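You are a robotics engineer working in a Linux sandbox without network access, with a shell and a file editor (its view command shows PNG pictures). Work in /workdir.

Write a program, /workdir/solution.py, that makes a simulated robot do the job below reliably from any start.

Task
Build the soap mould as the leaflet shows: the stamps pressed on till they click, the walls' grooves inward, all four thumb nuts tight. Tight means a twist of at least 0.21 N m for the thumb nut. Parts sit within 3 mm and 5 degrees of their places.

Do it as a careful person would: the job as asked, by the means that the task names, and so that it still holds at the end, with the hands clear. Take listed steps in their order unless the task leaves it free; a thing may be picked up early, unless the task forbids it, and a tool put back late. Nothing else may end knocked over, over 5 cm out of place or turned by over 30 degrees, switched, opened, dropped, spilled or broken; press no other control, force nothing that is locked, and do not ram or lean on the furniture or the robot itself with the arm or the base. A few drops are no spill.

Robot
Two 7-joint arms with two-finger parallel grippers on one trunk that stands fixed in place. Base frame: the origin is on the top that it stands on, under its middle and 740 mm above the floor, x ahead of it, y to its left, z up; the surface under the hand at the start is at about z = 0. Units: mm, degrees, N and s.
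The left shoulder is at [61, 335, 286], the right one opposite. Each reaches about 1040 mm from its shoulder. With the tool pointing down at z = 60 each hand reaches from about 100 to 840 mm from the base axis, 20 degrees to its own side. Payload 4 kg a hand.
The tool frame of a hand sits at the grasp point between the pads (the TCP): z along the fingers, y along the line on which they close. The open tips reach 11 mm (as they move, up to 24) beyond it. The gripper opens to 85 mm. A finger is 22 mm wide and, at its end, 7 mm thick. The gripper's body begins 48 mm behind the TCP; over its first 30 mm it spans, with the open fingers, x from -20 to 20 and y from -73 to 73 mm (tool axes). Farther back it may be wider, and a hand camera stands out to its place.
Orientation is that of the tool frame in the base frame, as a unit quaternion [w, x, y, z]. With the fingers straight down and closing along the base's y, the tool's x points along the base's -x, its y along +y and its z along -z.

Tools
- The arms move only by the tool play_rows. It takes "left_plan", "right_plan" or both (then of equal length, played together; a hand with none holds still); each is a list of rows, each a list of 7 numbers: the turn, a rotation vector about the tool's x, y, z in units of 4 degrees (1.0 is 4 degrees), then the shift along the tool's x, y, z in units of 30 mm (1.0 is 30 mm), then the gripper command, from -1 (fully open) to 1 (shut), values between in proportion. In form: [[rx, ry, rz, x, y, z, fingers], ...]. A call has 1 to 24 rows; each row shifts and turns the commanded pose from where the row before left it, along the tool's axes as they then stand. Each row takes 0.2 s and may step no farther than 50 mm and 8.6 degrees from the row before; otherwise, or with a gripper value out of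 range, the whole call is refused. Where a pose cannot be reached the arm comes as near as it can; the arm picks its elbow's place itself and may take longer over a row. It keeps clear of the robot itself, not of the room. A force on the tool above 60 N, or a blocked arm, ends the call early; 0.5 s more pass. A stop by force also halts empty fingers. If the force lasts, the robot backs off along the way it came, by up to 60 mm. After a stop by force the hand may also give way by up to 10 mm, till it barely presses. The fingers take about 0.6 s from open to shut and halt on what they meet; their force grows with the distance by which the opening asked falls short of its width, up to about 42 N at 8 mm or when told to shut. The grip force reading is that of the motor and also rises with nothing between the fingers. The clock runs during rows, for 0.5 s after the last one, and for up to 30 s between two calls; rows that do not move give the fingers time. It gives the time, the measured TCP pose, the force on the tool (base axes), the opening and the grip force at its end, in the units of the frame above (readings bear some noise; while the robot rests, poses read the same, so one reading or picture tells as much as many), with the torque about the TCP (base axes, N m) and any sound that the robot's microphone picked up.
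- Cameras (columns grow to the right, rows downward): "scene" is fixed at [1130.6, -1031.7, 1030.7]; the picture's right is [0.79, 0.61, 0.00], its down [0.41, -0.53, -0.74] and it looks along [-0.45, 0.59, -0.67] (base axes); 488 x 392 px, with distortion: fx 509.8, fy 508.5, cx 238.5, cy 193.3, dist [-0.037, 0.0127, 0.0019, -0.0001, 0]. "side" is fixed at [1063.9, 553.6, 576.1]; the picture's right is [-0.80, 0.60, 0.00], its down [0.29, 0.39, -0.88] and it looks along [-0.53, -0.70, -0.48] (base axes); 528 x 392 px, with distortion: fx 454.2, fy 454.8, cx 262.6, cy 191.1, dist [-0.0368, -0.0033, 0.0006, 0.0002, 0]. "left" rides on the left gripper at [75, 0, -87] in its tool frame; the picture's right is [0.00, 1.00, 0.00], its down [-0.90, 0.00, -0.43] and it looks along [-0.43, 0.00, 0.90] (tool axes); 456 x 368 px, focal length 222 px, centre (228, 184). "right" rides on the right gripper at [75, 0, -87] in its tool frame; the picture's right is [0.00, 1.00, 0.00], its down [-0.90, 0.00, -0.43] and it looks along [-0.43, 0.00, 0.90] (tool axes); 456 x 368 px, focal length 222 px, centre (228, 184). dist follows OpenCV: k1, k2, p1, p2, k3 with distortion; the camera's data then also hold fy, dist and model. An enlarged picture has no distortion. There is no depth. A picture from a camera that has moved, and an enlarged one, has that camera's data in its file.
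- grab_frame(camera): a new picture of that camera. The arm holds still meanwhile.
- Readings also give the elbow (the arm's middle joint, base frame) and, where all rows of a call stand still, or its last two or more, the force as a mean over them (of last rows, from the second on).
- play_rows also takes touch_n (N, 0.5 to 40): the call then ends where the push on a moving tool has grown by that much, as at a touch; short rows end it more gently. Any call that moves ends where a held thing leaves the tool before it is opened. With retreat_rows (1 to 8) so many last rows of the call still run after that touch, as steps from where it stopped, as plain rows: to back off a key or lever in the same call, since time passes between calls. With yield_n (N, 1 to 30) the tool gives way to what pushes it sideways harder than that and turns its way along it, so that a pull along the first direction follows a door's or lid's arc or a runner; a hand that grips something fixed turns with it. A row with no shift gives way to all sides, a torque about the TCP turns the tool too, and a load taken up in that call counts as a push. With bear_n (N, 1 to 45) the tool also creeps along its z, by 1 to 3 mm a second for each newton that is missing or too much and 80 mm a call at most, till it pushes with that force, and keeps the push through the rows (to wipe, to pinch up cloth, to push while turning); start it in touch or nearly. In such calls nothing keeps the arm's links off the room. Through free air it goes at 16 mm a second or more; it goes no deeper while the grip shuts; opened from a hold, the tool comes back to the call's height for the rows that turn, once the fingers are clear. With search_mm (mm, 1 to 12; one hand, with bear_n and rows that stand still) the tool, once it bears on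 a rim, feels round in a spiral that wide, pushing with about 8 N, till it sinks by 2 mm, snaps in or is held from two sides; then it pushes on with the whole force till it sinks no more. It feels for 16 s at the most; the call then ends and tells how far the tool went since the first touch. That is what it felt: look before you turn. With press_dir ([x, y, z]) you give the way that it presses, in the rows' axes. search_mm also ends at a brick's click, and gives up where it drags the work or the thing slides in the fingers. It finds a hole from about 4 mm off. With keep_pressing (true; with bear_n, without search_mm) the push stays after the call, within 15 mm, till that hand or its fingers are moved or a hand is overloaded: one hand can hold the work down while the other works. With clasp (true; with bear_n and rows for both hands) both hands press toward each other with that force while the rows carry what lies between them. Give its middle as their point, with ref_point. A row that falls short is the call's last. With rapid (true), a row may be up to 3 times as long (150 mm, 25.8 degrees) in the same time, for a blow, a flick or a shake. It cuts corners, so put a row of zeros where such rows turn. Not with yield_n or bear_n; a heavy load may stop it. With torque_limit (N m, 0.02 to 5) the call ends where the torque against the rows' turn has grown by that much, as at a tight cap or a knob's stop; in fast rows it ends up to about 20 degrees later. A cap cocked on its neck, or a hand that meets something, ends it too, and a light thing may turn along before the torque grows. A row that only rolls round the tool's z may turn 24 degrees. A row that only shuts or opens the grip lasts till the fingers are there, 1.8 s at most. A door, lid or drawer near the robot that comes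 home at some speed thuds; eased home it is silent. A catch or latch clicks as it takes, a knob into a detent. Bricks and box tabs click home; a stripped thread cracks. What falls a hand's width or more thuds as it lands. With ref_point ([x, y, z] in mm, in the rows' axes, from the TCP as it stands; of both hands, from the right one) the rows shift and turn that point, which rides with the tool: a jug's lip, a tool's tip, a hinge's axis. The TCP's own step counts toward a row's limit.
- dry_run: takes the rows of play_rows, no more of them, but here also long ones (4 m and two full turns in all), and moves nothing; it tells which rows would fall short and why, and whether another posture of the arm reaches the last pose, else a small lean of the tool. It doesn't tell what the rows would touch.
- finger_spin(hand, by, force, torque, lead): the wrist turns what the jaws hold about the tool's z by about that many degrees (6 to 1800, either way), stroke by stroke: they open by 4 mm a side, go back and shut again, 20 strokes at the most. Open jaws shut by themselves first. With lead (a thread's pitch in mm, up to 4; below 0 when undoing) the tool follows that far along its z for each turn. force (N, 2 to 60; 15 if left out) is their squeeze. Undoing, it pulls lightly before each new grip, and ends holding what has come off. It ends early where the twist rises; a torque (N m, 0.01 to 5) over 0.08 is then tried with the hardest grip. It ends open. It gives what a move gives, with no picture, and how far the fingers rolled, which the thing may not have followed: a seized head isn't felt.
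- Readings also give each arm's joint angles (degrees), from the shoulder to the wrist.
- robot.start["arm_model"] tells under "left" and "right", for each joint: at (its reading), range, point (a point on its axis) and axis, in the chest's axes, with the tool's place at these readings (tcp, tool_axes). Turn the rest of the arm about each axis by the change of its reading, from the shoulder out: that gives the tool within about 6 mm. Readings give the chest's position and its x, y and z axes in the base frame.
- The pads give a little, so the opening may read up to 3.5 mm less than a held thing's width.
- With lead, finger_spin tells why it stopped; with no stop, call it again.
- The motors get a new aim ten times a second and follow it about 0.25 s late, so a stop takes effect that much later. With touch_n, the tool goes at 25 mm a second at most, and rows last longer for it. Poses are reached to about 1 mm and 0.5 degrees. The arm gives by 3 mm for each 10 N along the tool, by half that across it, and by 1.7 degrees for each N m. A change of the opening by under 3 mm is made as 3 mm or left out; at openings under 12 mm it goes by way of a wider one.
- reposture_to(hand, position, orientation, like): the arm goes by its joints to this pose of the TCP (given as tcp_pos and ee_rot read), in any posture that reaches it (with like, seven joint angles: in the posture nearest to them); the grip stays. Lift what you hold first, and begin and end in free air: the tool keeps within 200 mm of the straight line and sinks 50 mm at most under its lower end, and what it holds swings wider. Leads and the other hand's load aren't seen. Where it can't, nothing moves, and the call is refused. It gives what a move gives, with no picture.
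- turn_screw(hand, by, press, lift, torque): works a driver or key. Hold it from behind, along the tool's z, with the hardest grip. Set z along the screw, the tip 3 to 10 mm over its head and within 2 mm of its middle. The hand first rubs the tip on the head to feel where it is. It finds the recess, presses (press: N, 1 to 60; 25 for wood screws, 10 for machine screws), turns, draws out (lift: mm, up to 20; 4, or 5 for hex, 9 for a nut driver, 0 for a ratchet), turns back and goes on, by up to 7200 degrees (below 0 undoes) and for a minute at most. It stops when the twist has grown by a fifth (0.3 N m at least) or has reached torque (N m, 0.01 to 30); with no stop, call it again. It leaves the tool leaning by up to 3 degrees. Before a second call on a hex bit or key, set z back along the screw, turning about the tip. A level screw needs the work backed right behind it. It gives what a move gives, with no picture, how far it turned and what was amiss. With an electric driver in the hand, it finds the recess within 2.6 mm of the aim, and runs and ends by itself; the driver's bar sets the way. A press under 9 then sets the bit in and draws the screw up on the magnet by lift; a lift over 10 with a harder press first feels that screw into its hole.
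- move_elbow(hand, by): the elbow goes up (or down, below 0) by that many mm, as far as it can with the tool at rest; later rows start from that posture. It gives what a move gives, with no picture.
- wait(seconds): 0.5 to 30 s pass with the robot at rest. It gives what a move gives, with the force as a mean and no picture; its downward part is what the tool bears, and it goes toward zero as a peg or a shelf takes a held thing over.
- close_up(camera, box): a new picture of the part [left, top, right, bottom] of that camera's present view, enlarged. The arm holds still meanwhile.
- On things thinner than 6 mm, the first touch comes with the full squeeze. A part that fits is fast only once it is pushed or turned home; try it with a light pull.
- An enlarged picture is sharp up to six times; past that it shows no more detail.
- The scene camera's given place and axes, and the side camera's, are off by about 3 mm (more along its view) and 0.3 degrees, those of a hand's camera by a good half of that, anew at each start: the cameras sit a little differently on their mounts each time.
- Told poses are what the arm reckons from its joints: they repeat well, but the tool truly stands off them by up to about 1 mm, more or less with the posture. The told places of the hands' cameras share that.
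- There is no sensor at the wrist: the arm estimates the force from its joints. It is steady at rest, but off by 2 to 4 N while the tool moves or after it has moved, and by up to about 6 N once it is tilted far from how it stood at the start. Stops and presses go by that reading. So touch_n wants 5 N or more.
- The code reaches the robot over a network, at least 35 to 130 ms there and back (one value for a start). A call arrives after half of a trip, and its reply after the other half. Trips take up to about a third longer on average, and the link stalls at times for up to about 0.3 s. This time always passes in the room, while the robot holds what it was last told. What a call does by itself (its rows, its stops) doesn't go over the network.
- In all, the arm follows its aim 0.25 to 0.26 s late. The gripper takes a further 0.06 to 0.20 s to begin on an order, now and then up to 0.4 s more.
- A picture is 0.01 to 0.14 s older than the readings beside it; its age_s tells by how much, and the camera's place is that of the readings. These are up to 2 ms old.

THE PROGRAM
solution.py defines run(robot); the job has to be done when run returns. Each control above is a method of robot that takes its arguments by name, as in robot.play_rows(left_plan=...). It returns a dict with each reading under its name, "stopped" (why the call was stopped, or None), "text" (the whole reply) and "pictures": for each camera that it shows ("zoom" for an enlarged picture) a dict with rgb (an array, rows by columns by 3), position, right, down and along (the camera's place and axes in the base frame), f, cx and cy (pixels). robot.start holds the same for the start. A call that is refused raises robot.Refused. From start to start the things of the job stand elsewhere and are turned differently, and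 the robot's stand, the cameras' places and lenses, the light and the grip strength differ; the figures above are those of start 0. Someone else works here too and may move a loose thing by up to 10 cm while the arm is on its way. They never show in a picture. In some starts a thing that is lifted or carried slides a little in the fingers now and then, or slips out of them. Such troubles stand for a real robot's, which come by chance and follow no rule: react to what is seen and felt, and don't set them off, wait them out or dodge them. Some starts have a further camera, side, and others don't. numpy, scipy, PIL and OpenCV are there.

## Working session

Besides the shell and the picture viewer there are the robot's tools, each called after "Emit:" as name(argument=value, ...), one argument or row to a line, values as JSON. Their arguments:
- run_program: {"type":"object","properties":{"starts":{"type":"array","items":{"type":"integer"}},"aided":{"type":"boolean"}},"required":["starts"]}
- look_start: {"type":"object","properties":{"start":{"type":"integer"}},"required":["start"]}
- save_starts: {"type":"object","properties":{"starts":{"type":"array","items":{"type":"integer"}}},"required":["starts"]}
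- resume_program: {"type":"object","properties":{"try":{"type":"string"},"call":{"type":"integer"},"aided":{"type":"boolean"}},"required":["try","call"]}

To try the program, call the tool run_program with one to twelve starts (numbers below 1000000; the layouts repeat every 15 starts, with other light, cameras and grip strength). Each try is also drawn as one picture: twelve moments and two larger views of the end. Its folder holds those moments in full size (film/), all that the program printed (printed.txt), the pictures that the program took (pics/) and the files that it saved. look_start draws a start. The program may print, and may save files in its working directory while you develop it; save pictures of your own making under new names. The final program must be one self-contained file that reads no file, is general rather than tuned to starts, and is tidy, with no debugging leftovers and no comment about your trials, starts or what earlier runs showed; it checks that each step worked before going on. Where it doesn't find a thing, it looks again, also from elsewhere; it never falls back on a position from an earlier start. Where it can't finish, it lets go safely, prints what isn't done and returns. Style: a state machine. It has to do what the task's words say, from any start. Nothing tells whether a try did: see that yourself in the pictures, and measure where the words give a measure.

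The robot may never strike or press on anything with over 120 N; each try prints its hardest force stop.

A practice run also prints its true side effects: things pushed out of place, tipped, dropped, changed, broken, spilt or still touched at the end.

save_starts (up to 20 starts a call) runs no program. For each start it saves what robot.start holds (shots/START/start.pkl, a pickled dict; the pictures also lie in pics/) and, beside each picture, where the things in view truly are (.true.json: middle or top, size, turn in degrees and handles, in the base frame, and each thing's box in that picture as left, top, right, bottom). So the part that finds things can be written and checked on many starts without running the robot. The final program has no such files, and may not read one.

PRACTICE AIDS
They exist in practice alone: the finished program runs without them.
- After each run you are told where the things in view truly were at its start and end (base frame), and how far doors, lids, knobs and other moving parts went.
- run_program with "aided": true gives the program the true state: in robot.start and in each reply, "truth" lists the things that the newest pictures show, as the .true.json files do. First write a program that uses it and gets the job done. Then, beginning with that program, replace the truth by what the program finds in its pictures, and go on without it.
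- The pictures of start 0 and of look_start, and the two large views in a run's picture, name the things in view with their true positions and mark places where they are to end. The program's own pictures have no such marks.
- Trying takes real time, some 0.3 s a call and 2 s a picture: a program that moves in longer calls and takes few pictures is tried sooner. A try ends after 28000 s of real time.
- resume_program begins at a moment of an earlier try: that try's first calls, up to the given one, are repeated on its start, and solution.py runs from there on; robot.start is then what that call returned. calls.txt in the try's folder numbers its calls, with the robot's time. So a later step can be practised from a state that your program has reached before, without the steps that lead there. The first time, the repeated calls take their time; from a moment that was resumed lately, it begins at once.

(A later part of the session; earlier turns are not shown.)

```bash
cd /workdir && cat src/70_worker.py src/80_planning.py src/60_grasps.py
```

```text
# ---------------------------------------------------------------- moving among the things

FOREARM_RADIUS = 50.0
FINGER_ROW = 228.0
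LOOSE_THINGS_TOP = MAT_TOP + 45
VIEW_TURNS = np.array([pose(rotation=tool_rotation(yaw, turn(Z * way) @ X * lean))
                       for yaw in range(0, 360, 15)
                       for lean, way in [(0, 0), *itertools.product((12, 24, 36), range(0, 360, 45))]])
VIEW_RAYS = unit(list(itertools.product((0.05, -0.17, -0.45), (0, -0.45, 0.45), (1,))))


@dataclasses.dataclass
class Hold:
    """A part in a hand, with counts of how often its way was planned and its seat tried."""

    part: Part
    grasp: Grasp
    plans: int = 0
    tries: int = 0


class Worker(Hand):
    """A hand that knows the scene and the other hand, and keeps clear of both."""

    def __init__(self, link, name):
        super().__init__(link, name)
        self.scene = self.other = self.hold = None
        self.rest_pose = pose((330, self.arm.side * 620, 350), tool_rotation(self.arm.side * 130))

    def obstacles(self, *left_out):
        held = [worker.hold.part for worker in (self, self.other) if worker.hold]
        things = [*self.scene.obstacles(*left_out, *held), (gripper_shape(round(self.other.opening)), self.other.tool)]
        if self.other.hold and self.other.hold.part not in left_out:
            things.append((self.other.hold.part.kind.shape, self.other.held_place))
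        return things

    @property
    def held_place(self):
        return self.tool @ inverse(self.hold.grasp.tool)

    def arm_gap(self, tools, obstacles):
        _, elbows, wrists, _ = self.arm.solve(np.asarray(tools), SWIVELS[0])
        return gap(np.linspace(wrists, elbows, 6), obstacles, 2 * FOREARM_RADIUS) - FOREARM_RADIUS

    def room(self, tools, wary=False):
        """How near the arm, the hand and what it holds come to anything in any of the poses.

        If wary, it allows for loose things having been moved and for the held one hanging lower.
        """
        obstacles, points = self.obstacles(), apply_each(tools, gripper_shape(round(self.opening)).skin(12.0))
        if self.hold:
            shape = self.hold.part.kind.shape
            held = apply_each(tools @ inverse(self.hold.grasp.tool), shape.skin(10.0))
            points = np.concatenate([points, held, held - wary * Z * (5 + 0.3 * shape.high[0])], 1)
        return min(gap(points, obstacles), self.arm_gap(tools, obstacles), points[..., 2].min() - wary * LOOSE_THINGS_TOP)

    def check_grip(self):
        if self.hold and self.opening < max(self.hold.grasp.width - 5, 1.5):
            name, self.hold = self.hold.part.kind.name, None
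            raise Setback(f"the {name} left the fingers")

    def move(self, poses, **options):
        """Plays the poses and tells whether that went through without a stop."""
        reply = self.play(poses, **options)
        self.check_grip()
        return not reply["stopped"]

    def route(self, goal):
        """The lowest clear way to the goal that is easy for the arm: up, across or round the shoulder, and down."""
        start, routes = self.tool, []
        tight = min(self.room([start]), self.room([goal]), 4.0) - 1
        easy = min(self.arm.slack([start, goal]), 8) - 3
        for height in [0, *np.arange(min(start[2, 3], goal[2, 3]) + 30, 520, 30)]:
            up, over = (shifted(end, Z * max(height - end[2, 3], 0)) for end in (start, goal))
            change = self.yaw_change(up, over)
            for across in (glide, self.arm.sweep):
                if (self.room([up, *across(up, over, change, 22)], wary=True) > 14
                        and self.room(glide(start, up, 0, 22) + glide(over, goal, 0, 22)) > tight):
                    routes.append([*glide(start, up, 0), up, *across(up, over, change), over, *glide(over, goal, 0)])
                    if self.arm.slack(routes[-1]) > easy:
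                        return routes[-1]
        if not routes:
            raise NoWay(f"the {self.name} hand has no clear way")
        return max(routes, key=self.arm.slack)

    def travel(self, goal):
        for attempt in range(3):
            if attempt == 2:
                self.reposture(goal)
            if not self.move(self.route(goal), rest=1):
                raise Setback(f"the {self.name} hand was stopped on its way")
            if max(self.miss(goal)) < 3:
                return
        raise Setback(f"the {self.name} hand fell short")

    def reposture(self, goal):
        """Brings the arm, high above the table, into the posture that suits the goal, or else into that of rest."""
        start, end = (shifted(end, Z * max(self.rest_pose[2, 3] - end[2, 3], 0)) for end in (self.tool, goal))
        self.move(glide(self.tool, start))
        for end in (end, self.rest_pose, start):
            joints, _, _, slack = self.arm.solve(end, SWIVELS[0])
            x, y, z, w = Rotation.from_matrix(end[:3, :3]).as_quat()
            if slack > 0:
                with contextlib.suppress(Setback):
                    self.link.call("reposture_to", hand=self.name, position=end[:3, 3].tolist(),
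                                   orientation=[w, x, y, z], like=joints.tolist())
                    return

    def feel_to(self, goal, force=8.0):
        """Goes slowly and straight to the goal, and tells whether it got there without a touch."""
        return self.move(glide(self.tool, goal, step=20), touch_n=force)

    def reach_in(self, goal):
        """Like feel_to, but a touch has to be felt twice at the same place to count."""
        while True:
            before = self.miss(goal)[0]
            if self.feel_to(goal) or self.miss(goal)[0] < 1.5:
                return True
            if before - self.miss(goal)[0] < 5:
                return False
            self.play(glide(self.tool, backed(self.tool, 3)))

    def settle(self, goal, span=15.0, tolerance=0.45):
        """Works the last error out of the sticking joints, for things that reach span mm from the TCP."""
        for _ in range(3):
            error = step_between(self.tool, goal)
            if np.linalg.norm(error[:3] * (1, 1, 0.4)) + span * np.radians(np.linalg.norm(error[3:])) < tolerance:
                break
            self.move([nudged(goal, np.array([1, 1, 0.3, 0.2, 0.2, 0.4]) * size) for size in (1.5, -1.2, 0.8, -0.5, 0.2, 0)])

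    def close_on(self, part, grasp):
        self.open_to(0)
        if not grasp.width - 3.5 < self.opening < grasp.width + 2:
            raise Setback(f"the fingers missed the {part.kind.name}")
        self.hold = Hold(part, grasp)

    def let_go(self, opening, way):
        """Opens, and draws the hand back along a way till it is in free air."""
        if self.hold:
            self.hold.part.place, self.hold = self.held_place, None
        self.open_to(opening)
        self.withdraw(way)

    def withdraw(self, way, least=30):
        lengths = np.arange(least, 200, 15)
        length = next((length for length in lengths if self.room([shifted(self.tool, way * length)]) > 14), lengths[-1])
        goal = shifted(self.tool, way * length)
        if not (self.feel_to(goal, 15) or self.feel_to(goal, 25)):
            raise Setback(f"the {self.name} hand is caught")

    def park(self):
        if self.miss(self.rest_pose)[0] > 10:
            self.travel(self.rest_pose)

    def vantage(self, points, direction, distance, weight=1.0, rays=VIEW_RAYS):
        """A pose from which the camera sees the points from about that direction, and its cost."""
        middle = points.mean(0)
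        aims = self.lens.mount[:3, 3] + distance * rays
        tools = np.array([pose(middle) @ VIEW_TURNS @ pose(-aim) for aim in aims]).reshape(-1, 4, 4)
        eyes = unit(apply_each(tools, self.lens.mount[None, :3, 3])[:, 0] - middle)
        pixels = self.lens.pixels((points - tools[:, None, :3, 3]) @ tools[:, :3, :3])
        unseen = ((pixels < 8) | (pixels > (self.lens.size[0] - 8, FINGER_ROW))).any(-1).mean(1)
        rolls = self.arm.solve(tools, SWIVELS[0])[0][:, 6]
        costs = (weight * np.degrees(np.arccos(np.clip(eyes @ unit(direction), -1, 1))) + 40 * unseen
                 + 0.3 * np.degrees(np.arccos(np.clip(-tools[:, 2, 2], -1, 1))) + self.arm.strain(tools)
                 + 0.04 * np.abs(rolls - self.read("joint angles")[6]))
        costs[tools[:, 0, 3] < self.arm.shoulder[0] + 20] = math.inf
        cost, best = cheapest(costs, lambda index: 0 if self.room([tools[index]], wary=True) > 18 else math.inf)
        return cost, None if best is None else tools[best]

    def look_at(self, points, direction, distance):
        _, tool = self.vantage(points, direction, distance)
        if tool is None:
            raise NoWay(f"the {self.name} hand finds no place to look from")
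        self.travel(tool)
        return self.picture_of(points)

# ---------------------------------------------------------------- planning

APPROACH = 45.0
FINGER_ROOMS = ((16, 0), (11, 4), (7, 10), (3.5, 25))
RELEASE_ROOMS = ((14, 0), (8, 3))
HAND_OVER_COST = 70.0
MEETING_TURNS = Rotation.random(1500, random_state=0).as_matrix()
MEETING_PLACES = list(itertools.product((0, 110), (-130, 0, 130), (200, 290)))


def lean_of(tools):
    return np.degrees(np.arccos(np.clip(-np.asarray(tools)[..., 2, 2], -1, 1)))


def widest_opening(tools, width, rooms, obstacles, least=LEAST_ROOM):
    """The best opening with which the fingers can pass through the poses, with its cost."""
    closed = crowding(gripper_gap(tools[:1], width, obstacles), least)
    best = (math.inf, None)
    for room, cost in rooms:
        if closed + cost < best[0]:
            cost += max(closed, crowding(gripper_gap(tools, width + room, obstacles), least))
            best = min(best, (cost, width + room), key=lambda option: option[0])
    return best


def plan_release(worker, part, grasp, places, costs=0.0):
    """Of the places, the best to lower a held part to: its cost, its index, the tool's pose and the opening.

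    With the part already in the hand, the finger tips may come down on what lies beside it.
    """
    twins, least = part.kind.twins, -2.0 if worker.hold else LEAST_ROOM
    tools = np.array([place @ twin @ grasp.tool for place in places for twin in twins])
    costs = np.repeat(costs + np.zeros(len(places)), len(twins)) + worker.arm.strain(tools) + 0.2 * lean_of(tools)
    costs += 0.5 * worker.arm.strain(pose(Z * 80) @ tools) + 0.01 * np.abs(worker.arm.solve(tools, SWIVELS[0])[0][:, 6])
    obstacles, openings = worker.scene.obstacles(part), {}

    def surcharge(index):
        way = [tools[index], backed(tools[index], 15), backed(tools[index], 35), shifted(tools[index], Z * 25)]
        cost, openings[index] = widest_opening(way, grasp.width, RELEASE_ROOMS, obstacles, least)
        return cost + crowding(worker.arm_gap(way, obstacles), 5)

    cost, best = cheapest(costs, surcharge)
    return (cost, None, None, None) if best is None else (cost, best // len(twins), tools[best], openings[best])


def plan_seating(worker, part, grasp):
    """The best free seat for a part in this grasp: its cost, the seat, the tool's pose there and the opening."""
    seats = worker.scene.free_seats(part.kind)
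    if not grasp.can_seat:
        return math.inf, None, None, None
    places = [worker.scene.kit @ shifted(seat, Z * part.kind.halt) for seat in seats]
    cost, index, tool, opening = plan_release(worker, part, grasp, places)
    return cost, None if index is None else seats[index], tool, opening


def plan_setting_down(worker):
    """The tool's pose and opening for laying a held part back, or on a free place on the mat."""
    part, scene = worker.hold.part, worker.scene
    shape, obstacles = part.kind.shape, worker.scene.obstacles(part)
    places = [part.place] if part.seat is None else []
    for x, y, flip in itertools.product(range(-80, 200, 30), range(-360, 361, 30), (0, 90, 180, 270)):
        for yaw in (0,) if part.kind.is_round else (0, 90, 180, 270):
            place = spun(Z * yaw) @ spun(X * flip)
            extent = corners(shape, place)
            place = scene.mat @ shifted(place, (x, y, MAT_TOP - extent[:, 2].min()))
            steady = np.ptp(extent[:, :2], axis=0).min() > max(0.25 * np.ptp(extent[:, 2]), 16 * part.kind.is_round)
            outline = apply(inverse(scene.mat), corners(shape, place))[:, :2]
            if steady and (outline > MAT_LOW[:2]).all() and (outline < MAT_HIGH[:2]).all():
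                if shape_gap(shape, place, obstacles[2:]) > 18:
                    places.append(place)
    costs = np.array([20 * (place is not part.place) + 0.3 * angle_between(place[:3, 2], Z) for place in places])
    return plan_release(worker, part, worker.hold.grasp, places, costs)[2:]


def passing_room(giver, receiver):
    """How near two grippers come to each other while one takes a part from the other."""
    relative = inverse(giver.tool) @ receiver.tool
    holding, opened = ([(gripper_shape(round(giver.width + room)), np.eye(4))] for room in (0, RELEASE_ROOMS[0][0]))
    room = gripper_gap([relative], receiver.width, holding)
    if room > 0:
        room = min(room, gripper_gap([backed(relative, back) for back in (0, 20, 45)], receiver.width + 12, holding),
                   gripper_gap([pose(Z * back) @ relative for back in (0, 20, 45)], receiver.width, opened))
    return room


def best_second_grasp(kind, giver, seating_cost):
    """The best way to take a part from the giver's grasp: its cost, the grasp, and the twin that it counts from."""
    options = [(grasp, twin) for grasp in grasps_of(kind) for twin in kind.twins
               if grasp.can_seat and (not kind.is_round or angle_between(grasp.tool[:3, 2], -Z) < 20)]

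    def surcharge(index):
        grasp, twin = options[index]
        cost = 2 * crowding(passing_room(giver, Grasp(twin @ grasp.tool, grasp.width)), 2)
        return cost if cost == math.inf else cost + seating_cost(grasp)

    cost, best = cheapest([grasp.cost for grasp, _ in options], surcharge)
    return (cost, None, None) if best is None else (cost, *options[best])


def plan_pick(part, workers, jitter):
    """The worker, the part's pose as the grasp counts it, the grasp and the opening; None if there is no way."""
    kind, openings = part.kind, {}
    twins = kind.twins if kind.is_round else HALF_TURNS[:1]
    options = list(itertools.product(workers, twins, grasps_of(kind)))
    tools = np.array([part.place @ twin @ grasp.tool for _, twin, grasp in options])
    costs = np.concatenate([worker.arm.strain(share) + worker.arm.strain(share @ pose(-Z * APPROACH))
                            for worker, share in zip(workers, np.split(tools, len(workers)))])
    costs += np.where(lean_of(tools) < 55, 0.4 * lean_of(tools), math.inf) + jitter(len(options))
    costs += [grasp.cost + HAND_OVER_COST * (not grasp.can_seat) + 10 * (worker is not workers[0]) for worker, _, grasp in options]
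    obstacles = workers[0].scene.obstacles(part)

    @functools.cache
    def seating_cost(worker, grasp):
        return plan_seating(worker, part, grasp)[0]

    @functools.cache
    def onward_cost(worker, grasp):
        if seating_cost(worker, grasp) < math.inf:
            return seating_cost(worker, grasp)
        cost = best_second_grasp(kind, grasp, functools.partial(seating_cost, worker.other))[0]
        return min(cost, 200) + HAND_OVER_COST * grasp.can_seat

    def surcharge(index):
        worker, _, grasp = options[index]
        way = [backed(tools[index], back) for back in (0, 12, 28, APPROACH)]
        cost, openings[index] = widest_opening(way, grasp.width, FINGER_ROOMS, obstacles)
        if cost < math.inf:
            cost += crowding(worker.arm_gap(way, obstacles), 5)
        return cost if cost == math.inf else cost + onward_cost(worker, grasp)

    _, best = cheapest(costs, surcharge)
    if best is None:
        return None
    worker, twin, grasp = options[best]
    return worker, part.place @ twin, grasp, openings[best]


def plan_meeting(giver, grasp, jitter):
    """Where to hold a part so that the other hand can take it in the grasp; None if there is no such pose."""
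    receiver, part = giver.other, giver.hold.part
    places = np.tile(np.eye(4), (len(MEETING_PLACES), len(MEETING_TURNS), 1, 1))
    places[..., :3, :3], places[..., :3, 3] = MEETING_TURNS, apply(giver.scene.kit, MEETING_PLACES)[:, None]
    places = places.reshape(-1, 4, 4)
    costs = 0.05 * places[:, 2, 3] + jitter(len(places))
    for worker, tool in ((giver, giver.hold.grasp.tool), (receiver, grasp.tool)):
        tools = places @ tool
        costs += (worker.arm.strain(tools) + worker.arm.strain(tools @ pose(-Z * 110))
                  + 0.004 * lean_of(tools) ** 2 + 15 * (1 + worker.arm.side * tools[:, 1, 2]))
    obstacles = giver.scene.obstacles(part)

    def surcharge(index):
        room, arms = shape_gap(part.kind.shape, places[index], obstacles), []
        for worker, held in ((giver, giver.hold.grasp), (receiver, grasp)):
            way = [backed(places[index] @ held.tool, back) for back in (0, 55, 110)]
            room = min(room, gripper_gap(way, held.width + 14, obstacles), worker.arm_gap(way, obstacles))
            arms.append(np.linspace(*worker.arm.solve(way[0], SWIVELS[0])[1:3], 5))
        return 0 if room > 20 and np.linalg.norm(arms[0][:, None] - arms[1], axis=-1).min() > 200 else math.inf

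    _, best = cheapest(costs, surcharge)
    return None if best is None else places[best]

# ---------------------------------------------------------------- grasps

PAD_HALF_WIDTH = 11.0
STEEPEST_SEATING = 50.0
LEAST_ROOM = 0.8


@dataclasses.dataclass(frozen=True, eq=False)
class Grasp:
    """The tool's pose in a part's frame, the part's width there, and a cost for how poor a hold it is."""

    tool: np.ndarray
    width: float
    cost: float = 0.0

    @property
    def can_seat(self):
        """Whether the hand comes from far enough above the part to put it into the mould."""
        return angle_between(self.tool[:3, 2], -Z) < STEEPEST_SEATING

    def taken_at(self, tool):
        """This grasp as it comes out if the fingers shut a little off it: the pads centre and square the part."""
        return Grasp(nudged(self.tool, step_between(self.tool, tool) * (1, 0, 1, 0, 1, 0)), self.width)


def rim_grasp(shape, tilt, depth):
    """A pinch across a disc in which the pads reach just so far past its middle plane."""
    width, rotation = 2 * shape.high[0], turn(Y * tilt) @ DOWN
    corner = np.array([np.interp(tilt, [0, 15, 30, 45, 60, 90], [PAD_HALF_WIDTH, 6, 2.5, 0, -2.5, -6]), 0, -depth])
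    return pose(corner - rotation @ (-PAD_HALF_WIDTH, 0, tip_reach(width)), rotation), width


def rim_grasps(shape):
    for tilt, (depth, cost), flip in itertools.product(range(0, 91, 15), ((7, 0), (4.3, 3), (2.8, 12)), HALF_TURNS[:2]):
        tool, width = rim_grasp(shape, tilt, depth)
        yield flip @ tool, width, cost + 0.3 * min(tilt, 45)


def slab_grasps(shape):
    offsets = [offset for offset in range(-80, 81, 20) if abs(offset) < shape.high[0] - 15]
    for roll in (0, 90, 180, 270):
        across, height = shape.high[1:] if roll % 180 == 0 else shape.high[:0:-1]
        deepest = min(2 * height - 1.7, 19)
        depths = [deepest, *(depth for depth in (13, 7, 4, 3) if depth < deepest - 3)]
        for depth, offset, tilt in itertools.product(depths, offsets, (0, -15, 15, -30, 30)):
            rotation = turn(Y * tilt) @ DOWN
            tip = np.array([offset, 0, height - depth + PAD_HALF_WIDTH * abs(rotation[2, 0])])
            if depth > abs(tilt) / 4:
                yield (spun(X * roll) @ pose(tip - rotation[:, 2] * tip_reach(2 * across), rotation), 2 * across,
                       40 * (1 - depth / deepest) + 0.3 * abs(offset) + 0.8 * abs(tilt))


@functools.cache
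def grasps_of(kind):
    options = rim_grasps(kind.shape) if kind.is_round else slab_grasps(kind.shape)
    ends_in_view = pose(X * (0 if kind.is_round else -4))
    return [Grasp(tool @ roll @ ends_in_view, width, cost) for tool, width, cost in options for roll in HALF_TURNS[::2]]


@functools.cache
def gripper_points(opening):
    """Points on the fingers, and fewer on the rest of the hand."""
    shape = gripper_shape(opening)
    fine, rough = shape.skin(4.0), shape.skin(12.0)
    fine = fine[(fine[:, 2] > -40) & (shape.distance(fine) > -0.5)]
    return fine, rough[(rough[:, 2] <= -40) & (shape.distance(rough) > -0.5)]


def gripper_gap(tools, opening, obstacles):
    """How near the gripper comes to the obstacles in any of the poses."""
    fingers, rest = gripper_points(round(2 * opening) / 2)
    room = gap(apply_each(tools, fingers), obstacles)
    if room < -2:
        return room
    for rods in (apply(place, ROD_POINTS) for shape, place in obstacles if shape is BASE):
        room = min(room, gap(rods, [(gripper_shape(round(opening)), tool) for tool in tools]) - 6)
    return min(room, gap(apply_each(tools, rest), obstacles) - 4)


def crowding(room, least):
    """A cost for having little room, endless under the least."""
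    return math.inf if room < least else 2.0 * max(5 - room, 0)
```

```bash
cd /workdir && cat src/50_fitting.py src/52_scene.py src/45_kinds.py dev/dbg.py
```

```text
# ---------------------------------------------------------------- fitting shapes to pictures

def seen_edges(shape, place, picture, others):
    """Edge points of a placed shape that the picture shows, in the shape's frame."""
    points, tangents = shape.edges(apply(inverse(place), picture.eye))
    seen = ~picture.misses(apply(place, points), others)
    return points[seen], tangents[seen]


def edge_geometry(points, tangents, place, picture):
    """Pixels, edge normals, pixels per mm, and how a step of the shape or the camera moves each edge."""
    relative = inverse(picture.camera) @ place
    local = apply(relative, points)
    ray = local / local[:, 2:]
    plane = np.cross(ray, tangents @ relative[:3, :3].T)
    plane /= np.maximum(np.linalg.norm(plane[:, :2], axis=1, keepdims=True), 1e-9)
    scale = picture.focal / local[:, 2]
    pull = plane * scale[:, None]
    push = pull @ relative[:3, :3]
    jacobian = np.concatenate([push, np.radians(np.cross(points, push)), -pull, -np.radians(np.cross(local, pull))], 1)
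    return picture.centre + picture.focal * ray[:, :2], plane[:, :2], scale, jacobian


def nearest_edges(picture, pixels, normals, reach):
    """For each pixel the offset along its normal to the likeliest edge within reach, and its merit."""
    steps = np.arange(-math.ceil(reach.max()) - 1, math.ceil(reach.max()) + 2)
    sideways = normals[:, ::-1] * (1, -1)
    spots = pixels[:, None] + steps[:, None] * normals[:, None]
    across, along = np.mean([picture.edge_strength(spots + s * sideways[:, None], normals[:, None])
                             for s in (-1.0, 1.0)], 0)
    before, middle, after = across[:, :-2], across[:, 1:-1], across[:, 2:]
    strength = np.maximum(middle - along[:, 1:-1] - 0.004, 0)
    merit = strength / (strength + CLEAR_EDGE) * (middle >= before) * (middle > after)
    best = (merit * np.exp(-1.5 * (steps[1:-1] / reach[:, None]) ** 2)).argmax(1)
    pick = np.arange(len(best)), best
    between = 0.5 * (before - after)[pick] / np.minimum((before - 2 * middle + after)[pick], -1e-9)
    return steps[1:-1][best] + np.clip(between, -0.5, 0.5), merit[pick]


def match_edges(picture, points, tangents, place, span):
    """One row for each edge point: its jacobian (12), its offset, its weight and the reach searched."""
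    pixels, normals, scale, jacobian = edge_geometry(points, tangents, place, picture)
    limit = np.clip(span * scale, 1.5, 40)
    offsets, merit = nearest_edges(picture, pixels, normals, limit)
    return np.column_stack([jacobian, offsets, merit / (1 + (0.3 * scale) ** 2), limit])


def robust_step(jacobian, rows, doubt, drift):
    """The step that best closes the offsets of matched edges, with little heed to stray matches."""
    offsets, merit, limit = rows[:, -3:].T
    prior, step = 1 / np.asarray(doubt, float) ** 2, np.zeros(len(doubt))
    for width in (0.8, 0.5, 0.35):
        weight = merit / (1 + ((offsets - jacobian @ step) / (width * limit)) ** 2) ** 2
        step = np.linalg.solve(jacobian.T * weight @ jacobian + np.diag(prior),
                               jacobian.T @ (weight * offsets) - prior * drift)
    return step


def fit_edges(shape, start, pictures, others=(), reach=3.0, doubt=(5, 5, 5, 5, 5, 5), rounds=7):
    """Moves a shape till its edges lie on those in the pictures.

    doubt tells how far the start may be off, along and about the shape's axes.
    """
    place = start
    for count, span in enumerate(np.geomspace(reach, min(reach, 0.5), rounds)):
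        if count in (0, rounds // 2):
            views = [(picture, *seen_edges(shape, place, picture, others)) for picture in pictures]
            views = [view for view in views if len(view[1])]
        if not views:
            break
        rows = np.concatenate([match_edges(*view, place, span) for view in views])
        place = nudged(place, robust_step(rows[:, :6], rows, doubt, step_between(start, place)))
    return place


def edge_marks(shape, place, picture, others=(), slack=0.4):
    """How well (0 to 1) the picture bears out each edge point of a placed shape, and the edges' normals."""
    points, tangents = seen_edges(shape, place, picture, others)
    if not len(points):
        return np.zeros(0), np.zeros((0, 2))
    pixels, normals, scale, _ = edge_geometry(points, tangents, place, picture)
    limit = np.maximum(slack * scale, 1.0)
    offsets, merit = nearest_edges(picture, pixels, normals, limit)
    return np.minimum(1.8 * merit, 1) * np.exp(-0.5 * (offsets / limit) ** 2), normals


def edge_support(shape, place, pictures, others=(), slack=0.4):
    """The share (0 to 1) of a placed shape's edges that the pictures bear out, and their number."""
    marks = np.concatenate([np.zeros(0)] + [edge_marks(shape, place, picture, others, slack)[0] for picture in pictures])
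    return marks.sum() / (len(marks) + 5), len(marks)


def calibrate(lens, kit, base_pictures, finger_pictures):
    """Finds how a hand camera truly sits, from its own finger pads and the base. Gives the base's pose."""
    lens.mount = mean_pose([inverse(picture.reading) @ picture.told for picture in base_pictures + finger_pictures])
    pads, pad_slack, base = pad_shape(finger_pictures[0].opening), np.eye(4), kit
    doubt = (2, 2, 2, 0.2, 0.2, 0.2) + (0.1, 0.1, 0.1, 0.1, 0.1, 0.1) + (5, 5, 1, 0.1, 0.1, 2)
    lens.fix = find_pads(lens, pads, finger_pictures)
    for span in (10, 8, 6, 4, 3, 2, 1.4, 1, 0.7, 0.5, 0.5):
        views = [(p, *pads.edges(lens.mount[:3, 3]), p.tool @ pad_slack, min(span, 0.7)) for p in finger_pictures]
        views += [(p, *seen_edges(BASE, base, p, ()), base, span) for p in base_pictures]
        rows = [match_edges(*view) if len(view[1]) else np.zeros((0, 15)) for view in views]
        on_pad = np.concatenate([np.full((len(r), 1), i < len(finger_pictures)) for i, r in enumerate(rows)])
        rows = np.concatenate(rows)
        jacobian = np.column_stack([rows[:, 6:12], rows[:, :6] * on_pad, rows[:, :6] * ~on_pad])
        rows[:, 13] *= np.where(on_pad[:, 0], 1.0, 0.1)
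        drift = np.r_[step_between(np.eye(4), lens.fix), step_between(np.eye(4), pad_slack), step_between(kit, base)]
        step = robust_step(jacobian, rows, doubt, drift)
        lens.fix, pad_slack, base = nudged(lens.fix, step[:6]), nudged(pad_slack, step[6:12]), nudged(base, step[12:])
    return base


def find_pads(lens, pads, pictures):
    """The shift of the camera under which the pads' edges fall best on those in the pictures."""
    lens.fix = np.eye(4)
    shifts = np.stack(np.meshgrid(*[np.arange(-6, 6.1, 0.4)] * 2, np.arange(-6, 6.1, 1.0)), -1).reshape(-1, 3)
    score = -0.05 * (shifts ** 2).sum(1)
    for picture in pictures:
        _, normals, _, _ = edge_geometry(pads.points, pads.tangents, picture.tool, picture)
        points = apply(picture.tool, pads.points) - (shifts @ picture.camera[:3, :3].T)[:, None]
        across, _ = picture.edge_strength(picture.project(points)[0], normals)
        score += (across / (across + CLEAR_EDGE)).sum(1)
    return pose(shifts[score.argmax()])

# ---------------------------------------------------------------- the scene

TABLE = Shape([((-900, -900, -60), (900, 900, 0))])
LEAFLET_ZONE = Shape([((-150, -320, -20), (6, 320, 320))])
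LEAFLET_FOOT = pose((-165, 0, 0), turn(Y * -27.4))


def corners(shape, place):
    return apply(place, list(itertools.product(*zip(shape.low, shape.high))))


def gap(points, obstacles, least=30.0):
    """The least distance between the points and any of the placed shapes, if it is under least."""
    points = points.reshape(-1, 3)
    low, high = points.min(0), points.max(0)
    for shape, place in obstacles:
        bounds = corners(shape, place)
        if (bounds.min(0) - high > least).any() or (low - bounds.max(0) > least).any():
            continue
        local = apply(inverse(place), points[points[:, 2] < bounds[:, 2].max() + least])
        near = local[(np.maximum(shape.low - local, local - shape.high) < least).all(1)]
        if len(near):
            least = min(least, shape.distance(near).min())
    return least


def shape_gap(shape, place, obstacles):
    """How far a placed shape is from the obstacles, below 0 if it reaches into one."""
    return gap(apply(place, shape.skin(8.0 if len(shape.boxes) else 3.0)), obstacles)


@dataclasses.dataclass(eq=False)
class Part:
    """A part of the kit. place is in the base frame; seat is set once it is in the mould."""

    kind: Kind
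    place: np.ndarray
    seat: np.ndarray = None
    home: bool = False
    inspected: bool = False


class Scene:
    """What is known of the table: the frames of the mat and the mould's base, the parts, and what fingers ran into."""

    def __init__(self, arms):
        self.posts = Shape(drums=[(0, 0, 50, 0, 900), *((*arm.shoulder[:2], 60, 0, 330) for arm in arms)])
        self.mat = self.kit = None
        self.parts, self.felt = [], []

    def move_kit(self, kit):
        for part in self.parts:
            if part.seat is not None:
                part.place = kit @ inverse(self.kit) @ part.place
        self.kit = kit

    def seated(self, kind=None):
        return [part for part in self.parts if part.seat is not None and kind in (None, part.kind)]

    def free_seats(self, kind):
        return [seat for seat in kind.seats if not any(part.seat is seat for part in self.seated(kind))]

    def fitted(self, kind, seat):
        """A seat in the base frame, moved along with the seated parts that take this one's ends and middle."""
        spots = apply(seat, np.outer((-1, 0, 1), X * kind.shape.high[0]))
        moves, weights = np.zeros((3, 3)), np.array([1.0, 0.0, 1.0])
        for (index, spot), part in itertools.product(enumerate(spots), self.seated()):
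            local = apply(inverse(part.seat), spot)
            if (np.abs(local) < part.kind.shape.high).all():
                moves[index] = (apply(inverse(self.kit) @ part.place, local) - spot) * (1, 1, 0)
                weights[index] = 1 + index % 2
        rotation = turn(swing(spots[2] - spots[0], (spots + moves)[2] - (spots + moves)[0]))
        return self.kit @ pose(seat[:3, 3] + weights @ moves / weights.sum(), rotation @ seat[:3, :3])

    def things(self, *left_out):
        """The shapes of what is on the table with their poses, but for the parts left out."""
        if self.kit is None:
            return [(TABLE, np.eye(4))]
        parts = [(part.kind.shape, part.place) for part in self.parts if part not in left_out]
        return [(TABLE, self.mat), (MAT, self.mat), (RACKS, self.mat), (BASE, self.kit), *parts]

    def obstacles(self, *left_out):
        zones = [] if self.mat is None else [(LEAFLET_ZONE, self.mat @ LEAFLET_FOOT)]
        return [*self.things(*left_out), *zones, *self.felt, (self.posts, np.eye(4))]

# ---------------------------------------------------------------- the kit, as the leaflet shows it

HALF_TURNS = (np.eye(4), spun(Y * 180), spun(Z * 180), spun(X * 180))
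ANY_TURN = tuple(spun(Z * yaw) for yaw in range(0, 360, 15))
YELLOW = ((0.08, 0.75), (0.5, 3.0), 0.07)


@dataclasses.dataclass(frozen=True, eq=False)
class Kind:
    """A sort of part.

    seats: where such parts belong, in the kit frame. entry: how far above its seat a part first meets
    the rest. halt: how far above its seat it stops before it is pressed or screwed home.
    twins: the turns that leave it the same. cue: the small marks that tell which way is up, where
    the outline doesn't. colour: as Picture.tint takes it.
    """

    name: str
    shape: Shape
    colour: tuple
    seats: list
    entry: float
    twins: tuple = HALF_TURNS[:1]
    halt: float = 0.0
    cue: Shape = None

    @property
    def is_round(self):
        return not len(self.shape.boxes)


def seat(x, y, z, yaw=0.0):
    return pose((x, y, z), turn(Z * yaw))


def stamp_kind(name, colour, pegs):
    seats = [seat(x, y, BASE_TOP + 6) for x, y in pegs]
    return Kind(f"{name} stamp", STAMP, colour, seats, 5.5, ANY_TURN, 1.5, STAMP_HOLE)


STAMPS = [stamp_kind("honey", YELLOW, [(-39, -56), (39, 56)]),
          stamp_kind("mint", ((-0.9, 0.4), (-0.4, 0.9), 0.08), [(-39, 0), (39, 0)]),
          stamp_kind("lavender", ((0.2, -0.8), (0.55, -0.35), 0.08), [(-39, 56), (39, -56)])]
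SLABS = [Kind("long wall", LONG_WALL, ((0.3, 0.22), (0.42, 0.36), 0.04),
              [seat(86.5, 0, BASE_TOP + 22.5, 90), seat(-86.5, 0, BASE_TOP + 22.5, -90)], ROD_TOP - BASE_TOP,
              cue=flares_of(LONG_WALL)),
         Kind("short wall", SHORT_WALL, ((0.2, 0.37), (0.36, 0.55), 0.04),
              [seat(0, 88, BASE_TOP + 22.5, 180), seat(0, -88, BASE_TOP + 22.5)], 45.0, cue=flares_of(SHORT_WALL)),
         Kind("long divider", LONG_DIVIDER, ((-0.06, -0.05), (0.12, 0.2), 0.04),
              [seat(0, 0, BASE_TOP + 21, 90)], 45.0, HALF_TURNS[::2]),
         Kind("cross divider", CROSS_DIVIDER, ((-0.65, -0.04), (-0.3, 0.07), 0.05),
              [seat(0, 28, BASE_TOP + 21), seat(0, -28, BASE_TOP + 21)], 45.0, HALF_TURNS[::2]),
         Kind("clamp bar", BAR, ((-0.27, 0.15), (-0.12, 0.32), 0.04),
              [seat(0, 108, WALL_TOP + 6), seat(0, -108, WALL_TOP + 6)], ROD_TOP - WALL_TOP, HALF_TURNS)]
NUTS = Kind("thumb nut", NUT, YELLOW, [seat(x, y, BAR_TOP + 9.5) for x, y in RODS], ROD_TOP - BAR_TOP, ANY_TURN, 6.0)
STEPS = [STAMPS, *([kind] for kind in SLABS), [NUTS]]

import pickle, time, os, io, json
np.set_printoptions(precision=2, suppress=True, linewidth=200)
CFG=json.load(open('/workdir/dev/cfg.json'))
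import re
_m=re.search(r'start(\d+)',os.getcwd())
if _m: CFG.update(CFG.get('modes',{}).get(_m.group(1),{}))
KINDS={k.name:k for st in STEPS for k in st}
class Pk(pickle.Pickler):
    def persistent_id(s,o):
        if isinstance(o,Kind): return ('k',o.name)
        if isinstance(o,np.ndarray) and o.shape==(4,4):
            for k in KINDS.values():
                for i,t in enumerate(k.seats):
                    if t is o: return ('s',k.name,i)
        for c in (Part,Hold,Grasp,Lens):
            if o is c: return ('c',c.__name__)
class Un(pickle.Unpickler):
    def persistent_load(s,p): return KINDS[p[1]] if p[0]=='k' else KINDS[p[1]].seats[p[2]] if p[0]=='s' else globals()[p[1]]
G=dict(calls=0,n=0,state='',t0=time.time(),job=None,cpu=time.process_time())
LOG=open('log.txt','w',buffering=1)
def log(*a): print(*a,file=LOG)
def show(pic,items,tag,others=()):
    im=pic.rgb.copy()
    for sh,T in items:
        pts,_=seen_edges(sh,T,pic,others); uv=pic.project(apply(T,pts))[0]
        for u,v in np.round(uv).astype(int): im[max(v,0):v+1,max(u,0):u+1]=(255,0,255)
    G['n']+=1; cv2.imwrite(f"d{G['n']:03d}_{tag}.jpg",im[...,::-1],[1,92]); return G['n']
def dump(tag,**k):
    def conv(o):
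        if isinstance(o,Picture): return ('pic',{a:b for a,b in o.data.items()},o.lens.mount,o.lens.fix,o.lens.grey,o.reading,o.opening)
        if isinstance(o,Shape): return ('shape',[n for n,v in globals().items() if v is o][:1] or o.boxes)
        if isinstance(o,Kind): return ('kind',o.name)
        if isinstance(o,(list,tuple)): return [conv(x) for x in o]
        return o
    pickle.dump({a:conv(b) for a,b in k.items()},open(f"p{G['n']:03d}_{tag}.pkl",'wb'))
_call=Link.call
def call(s,control,**k):
    G['calls']+=1; r=_call(s,control,**k)
    odd=[l for l in r['text'].split('\n') if l and not l.startswith(('left_','right_','chest','time_s')) and 'joints allow' not in l]
    if control!='close_up' and (odd or r['stopped']) and (control!='play_rows' or 'touch_n' not in k or any('heard' in l or 'left the' in l for l in odd) or CFG.get('verbose')):
        log('     ',G['calls'],control,'|'.join(odd)[:260].replace('hand out of reach, approached as far as the arm can',''),[s.readings[n+'_joint angles'] for n in('left','right') if n+' hand out of reach' in r['text']] or '')
    if 'truth' in r and r['truth']: G['truth']=r['truth']
    return r
Link.call=call
def kitpose(T):
    P=inverse(G['job'].scene.kit)@T; return f"{P[:3,3].round(1)} tilt {angle_between(P[:3,2],Z):.0f} yaw {heading(P[:3,0]):.1f}"
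def hook(owner,name,after):
    f=owner[name] if isinstance(owner,dict) else getattr(owner,name)
    def g(*a,**k):
        r=f(*a,**k); after(r,*a,**k); return r
    g.__name__=name
    if isinstance(owner,dict): owner[name]=g
    else: setattr(owner,name,g)
def caller(n=3):
    import sys; return sys._getframe(n).f_code.co_name
def on_support(r,shape,place,pictures,others=(),slack=0.4):
    c=caller()
    if c in('aim_at','look_at_mould','confirm','review'):
        n=[show(p,[(shape,place)],c,others) for p in pictures]; log(f'    {c} d{n} support {r[0]:.2f}/{r[1]}',kitpose(place))
        if CFG.get('dump'): dump(c,shape=shape,place=place,pictures=pictures,others=others)
hook(globals(),'edge_support',on_support)
def on_round(r,kinds,middle,pictures,others,guesses=()):
    if caller()=='inspect':
        n=[show(p,[(r[1].shape,r[2])],'insp',others) for p in pictures]; log(f'    inspect d{n} {r[1].name} {r[0]:.2f}',kitpose(r[2])); dump('insp',kinds=kinds,middle=middle,pictures=pictures,others=others,result=r,guesses=guesses)
hook(globals(),'fit_round',on_round)
def on_slab(r,kind,guess,pictures,others,**k):
    if caller()=='inspect':
        n=[show(p,[(kind.shape,r[1])],'insp',others) for p in pictures]; log(f'    inspect d{n} {kind.name} {r[0]:.2f}',kitpose(r[1])); dump('insp',kind=kind,guess=guess,pictures=pictures,others=others,result=r)
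hook(globals(),'fit_slab',on_slab)
def on_find(r,wanted,pictures,mat,known):
    log('    found',len(r),'of',sum(v for k,v in wanted.items() if k.is_round==(r[0][0].is_round if r else True)),'; '.join(f"{k.name[:7]} {apply(inverse(mat),T[:3,3]).round()} {angle_between(T[:3,2],Z):.0f}" for k,T in r))
    if len(known)==4+len(G['job'].scene.seated()): G['n']+=1; dump('survey',pictures=pictures,mat=mat,known=known,wanted=[(k,v) for k,v in wanted.items()])
for n in('find_slabs','find_rounds'): hook(globals(),n,on_find)
hook(globals(),'find_base',lambda r,ps: (dump('base',pictures=ps,result=r),log('    base',r is not None and r[:3,3].round())))
def gtxt(g): return f"grasp {g.tool[:3,3].round(1)} from {angle_between(g.tool[:3,2],-Z):.0f} w{g.width:.0f} c{g.cost:.0f}"
hook(globals(),'plan_pick',lambda r,*a: log('    pick',r and (r[0].name,gtxt(r[2]),'open',r[3],'lean',round(float(lean_of(r[1]@r[2].tool))))))
hook(globals(),'plan_meeting',lambda r,giver,grasp,j: log('    meet',gtxt(grasp),r is not None and (kitpose(r),lean_of([r@giver.hold.grasp.tool,r@grasp.tool]))))
def on_held(r,kind,expected,p):
    m=step_between(inverse(r[1])@p.tool,inverse(expected)@p.tool)[[0,2,4]]; n=show(p,[(kind.shape,r[1])],'held'); e=edge_shift(kind.shape,expected,r[1],p)
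    log(f'      held d{n} {r[0]:.2f} {e:.1f}',m.round(1) if e>1 else '','SLIP' if e>2 or r[0]<0.4 else '')
    if CFG.get('dump') and (e>1 or r[0]<0.5): dump('held',kind=kind,expected=expected,picture=p,result=r)
hook(globals(),'fit_held',on_held)
def on_side(r,kind,expected,tool,opening,p):
    n=show(p,[(kind.shape,r[1])],'side'); log(f'    SIDE d{n} {r[0]:.2f}',step_between(inverse(r[1])@tool,inverse(expected)@tool).round(1)); dump('side',kind=kind,expected=expected,tool=tool,opening=opening,picture=p)
hook(globals(),'fit_from_side',on_side)
hook(Job,'enter',lambda r,s,m,d,sw: log('    enter',r,sw,s.heights_over(m)[[0,-1]],step_between(m,s.worker.held_place),s.worker.read('ft_force')))
hook(Scene,'fitted',lambda r,s,k,seat: k.is_round or log('    fitted',step_between(s.kit@seat,r)[[0,1,5]],[step_between(s.kit@p.seat,p.place)[[0,1,5]].round(1).tolist() for p in s.seated() if p.kind in SLABS[:3]]))
hook(Job,'lower',lambda r,s,goal: log('    lower',r,step_between(goal,s.worker.held_place),s.worker.read('ft_force')))
hook(Job,'calibrate',lambda r,s,w: log('    cal',w.name,step_between(np.eye(4),w.lens.fix),step_between(s.scene.kit,r),w.lens.grey))
hook(Worker,'reposture',lambda r,s,g: log('    REPOSTURE',s.name,s.read('joint angles')))
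hook(Worker,'reach_in',lambda r,s,g: r or log('    reach_in failed',step_between(g,s.tool),s.read('ft_force')))
def save(job,state):
    b=io.BytesIO(); Pk(b).dump(dict(state=state,parts=job.scene.parts,mat=job.scene.mat,kit=job.scene.kit,part=job.part,worker=job.worker.name,heard=job.link.heard,n=G['n'],calls=G['calls'],readings={k:v for k,v in job.link.readings.items() if k!='pictures'},
        hands=[(w.lens,w.hold,w.command) for w in job.workers],counts=(job.setbacks,job.surveys,job.reviews),shoulders=[w.arm.shoulder for w in job.workers]))
    G.setdefault('states',{})[G['calls'],state]=b.getvalue(); pickle.dump(G['states'],open('states.pkl','wb'))
def run(robot):
    state='find_mould'
    if not _m and CFG.get('modes') and 'left_tcp_pos' in robot.start:
        def dist(k):
            d=pickle.load(open(f'/workdir/shots/{int(k)%15}/start.pkl','rb')); return sum(np.linalg.norm(np.subtract(d[a],robot.start[a])) for a in('left_tcp_pos','right_tcp_pos'))
        k=min(CFG['modes'],key=dist)
        if dist(k)<15: CFG.update(CFG['modes'][k])
    log(os.getcwd(),{k:v for k,v in CFG.items() if k!='modes'})
    if CFG.get('resume'):
        S=pickle.load(open(f"/workdir/runs/{CFG['resume'][0]}/states.pkl",'rb')); key=[k for k in S if k[0]==CFG['resume'][1]][-1]
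        d=Un(io.BytesIO(S[key])).load(); st=dict(d['readings']); st.update(robot.start)
        st['pictures']={n:dict(right=X,down=Y,along=Z,position=0*X,f=222,cx=228,cy=184,rgb=np.zeros((368,456,3))) for n in('left','right')}
        class R:
            start=st
            def __getattr__(s,n): return getattr(robot,n)
        job=Job(R()); sc=job.scene; sc.parts,sc.mat,sc.kit,job.part,job.link.heard=d['parts'],d['mat'],d['kit'],d['part'],d['heard']
        job.setbacks,job.surveys,job.reviews=d['counts']; G['n'],G['calls'],state=d['n'],d['calls'],d['state']
        for w,h in zip(job.workers,d['hands']):
            w.lens,w.hold,w.command=h
            if w.name==d['worker']: job.worker=w
    else: job=Job(robot)
    if CFG.get('skip_stamps'):
        STEPS.append(STEPS.pop(0)); _ch=Job.choose
        def choose(s): return s.review if len(s.open_steps())==1 else _ch(s)
        Job.choose=choose
    if CFG.get('only_stamps'):
        _ch=Job.choose
        def choose(s): return s.finish if s.open_steps()[0] is not STAMPS else _ch(s)
        Job.choose=choose
    if CFG.get('only_nuts'):
        STEPS.insert(0,STEPS.pop()); _ch=Job.choose
        def choose(s): return s.finish if s.open_steps()[0] is not STEPS[0] else _ch(s)
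        def tighten(s): return s.done
        Job.choose=choose; Job.tighten=tighten
    if CFG.get('no_tighten'):
        def tighten(s): return s.done
        Job.tighten=tighten
    if CFG.get('inspect_all'):
        def choose(s):
            pickle.dump(robot.start.get('truth'),open('truth.pkl','wb'))
            for s.part in sorted(s.scene.parts,key=lambda p:(p.place[1,3])):
                try: s.inspect()
                except Setback as e: log('  SETBACK',e)
        Job.choose=choose
    G['job']=job; state=getattr(job,state); total=0
    while state:
        save(job,state.__name__)
        if state.__name__ not in('choose','done','fasten'): log(f"[{G['calls']} t{job.link.readings['time_s']:.0f} r{time.time()-G['t0']:.0f} c{time.process_time()-G['cpu']:.0f}] {state.__name__} {job.part.kind.name if job.part else ''} {job.worker.name}")
        if CFG.get('stop_at')==[state.__name__,job.part.kind.name if job.part else '']: break
        try: state=state()
        except Setback as e:
            print('Setback',G['calls'],e); log('  SETBACK',e); job.setbacks+=1; total+=1
            state=job.recover if job.setbacks<=MOST_SETBACKS else job.finish
            if total>CFG.get('max_setbacks',99): break
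    print('home',sum(p.home for p in job.scene.parts),'setbacks',total,'real',round(time.time()-G['t0']))
```

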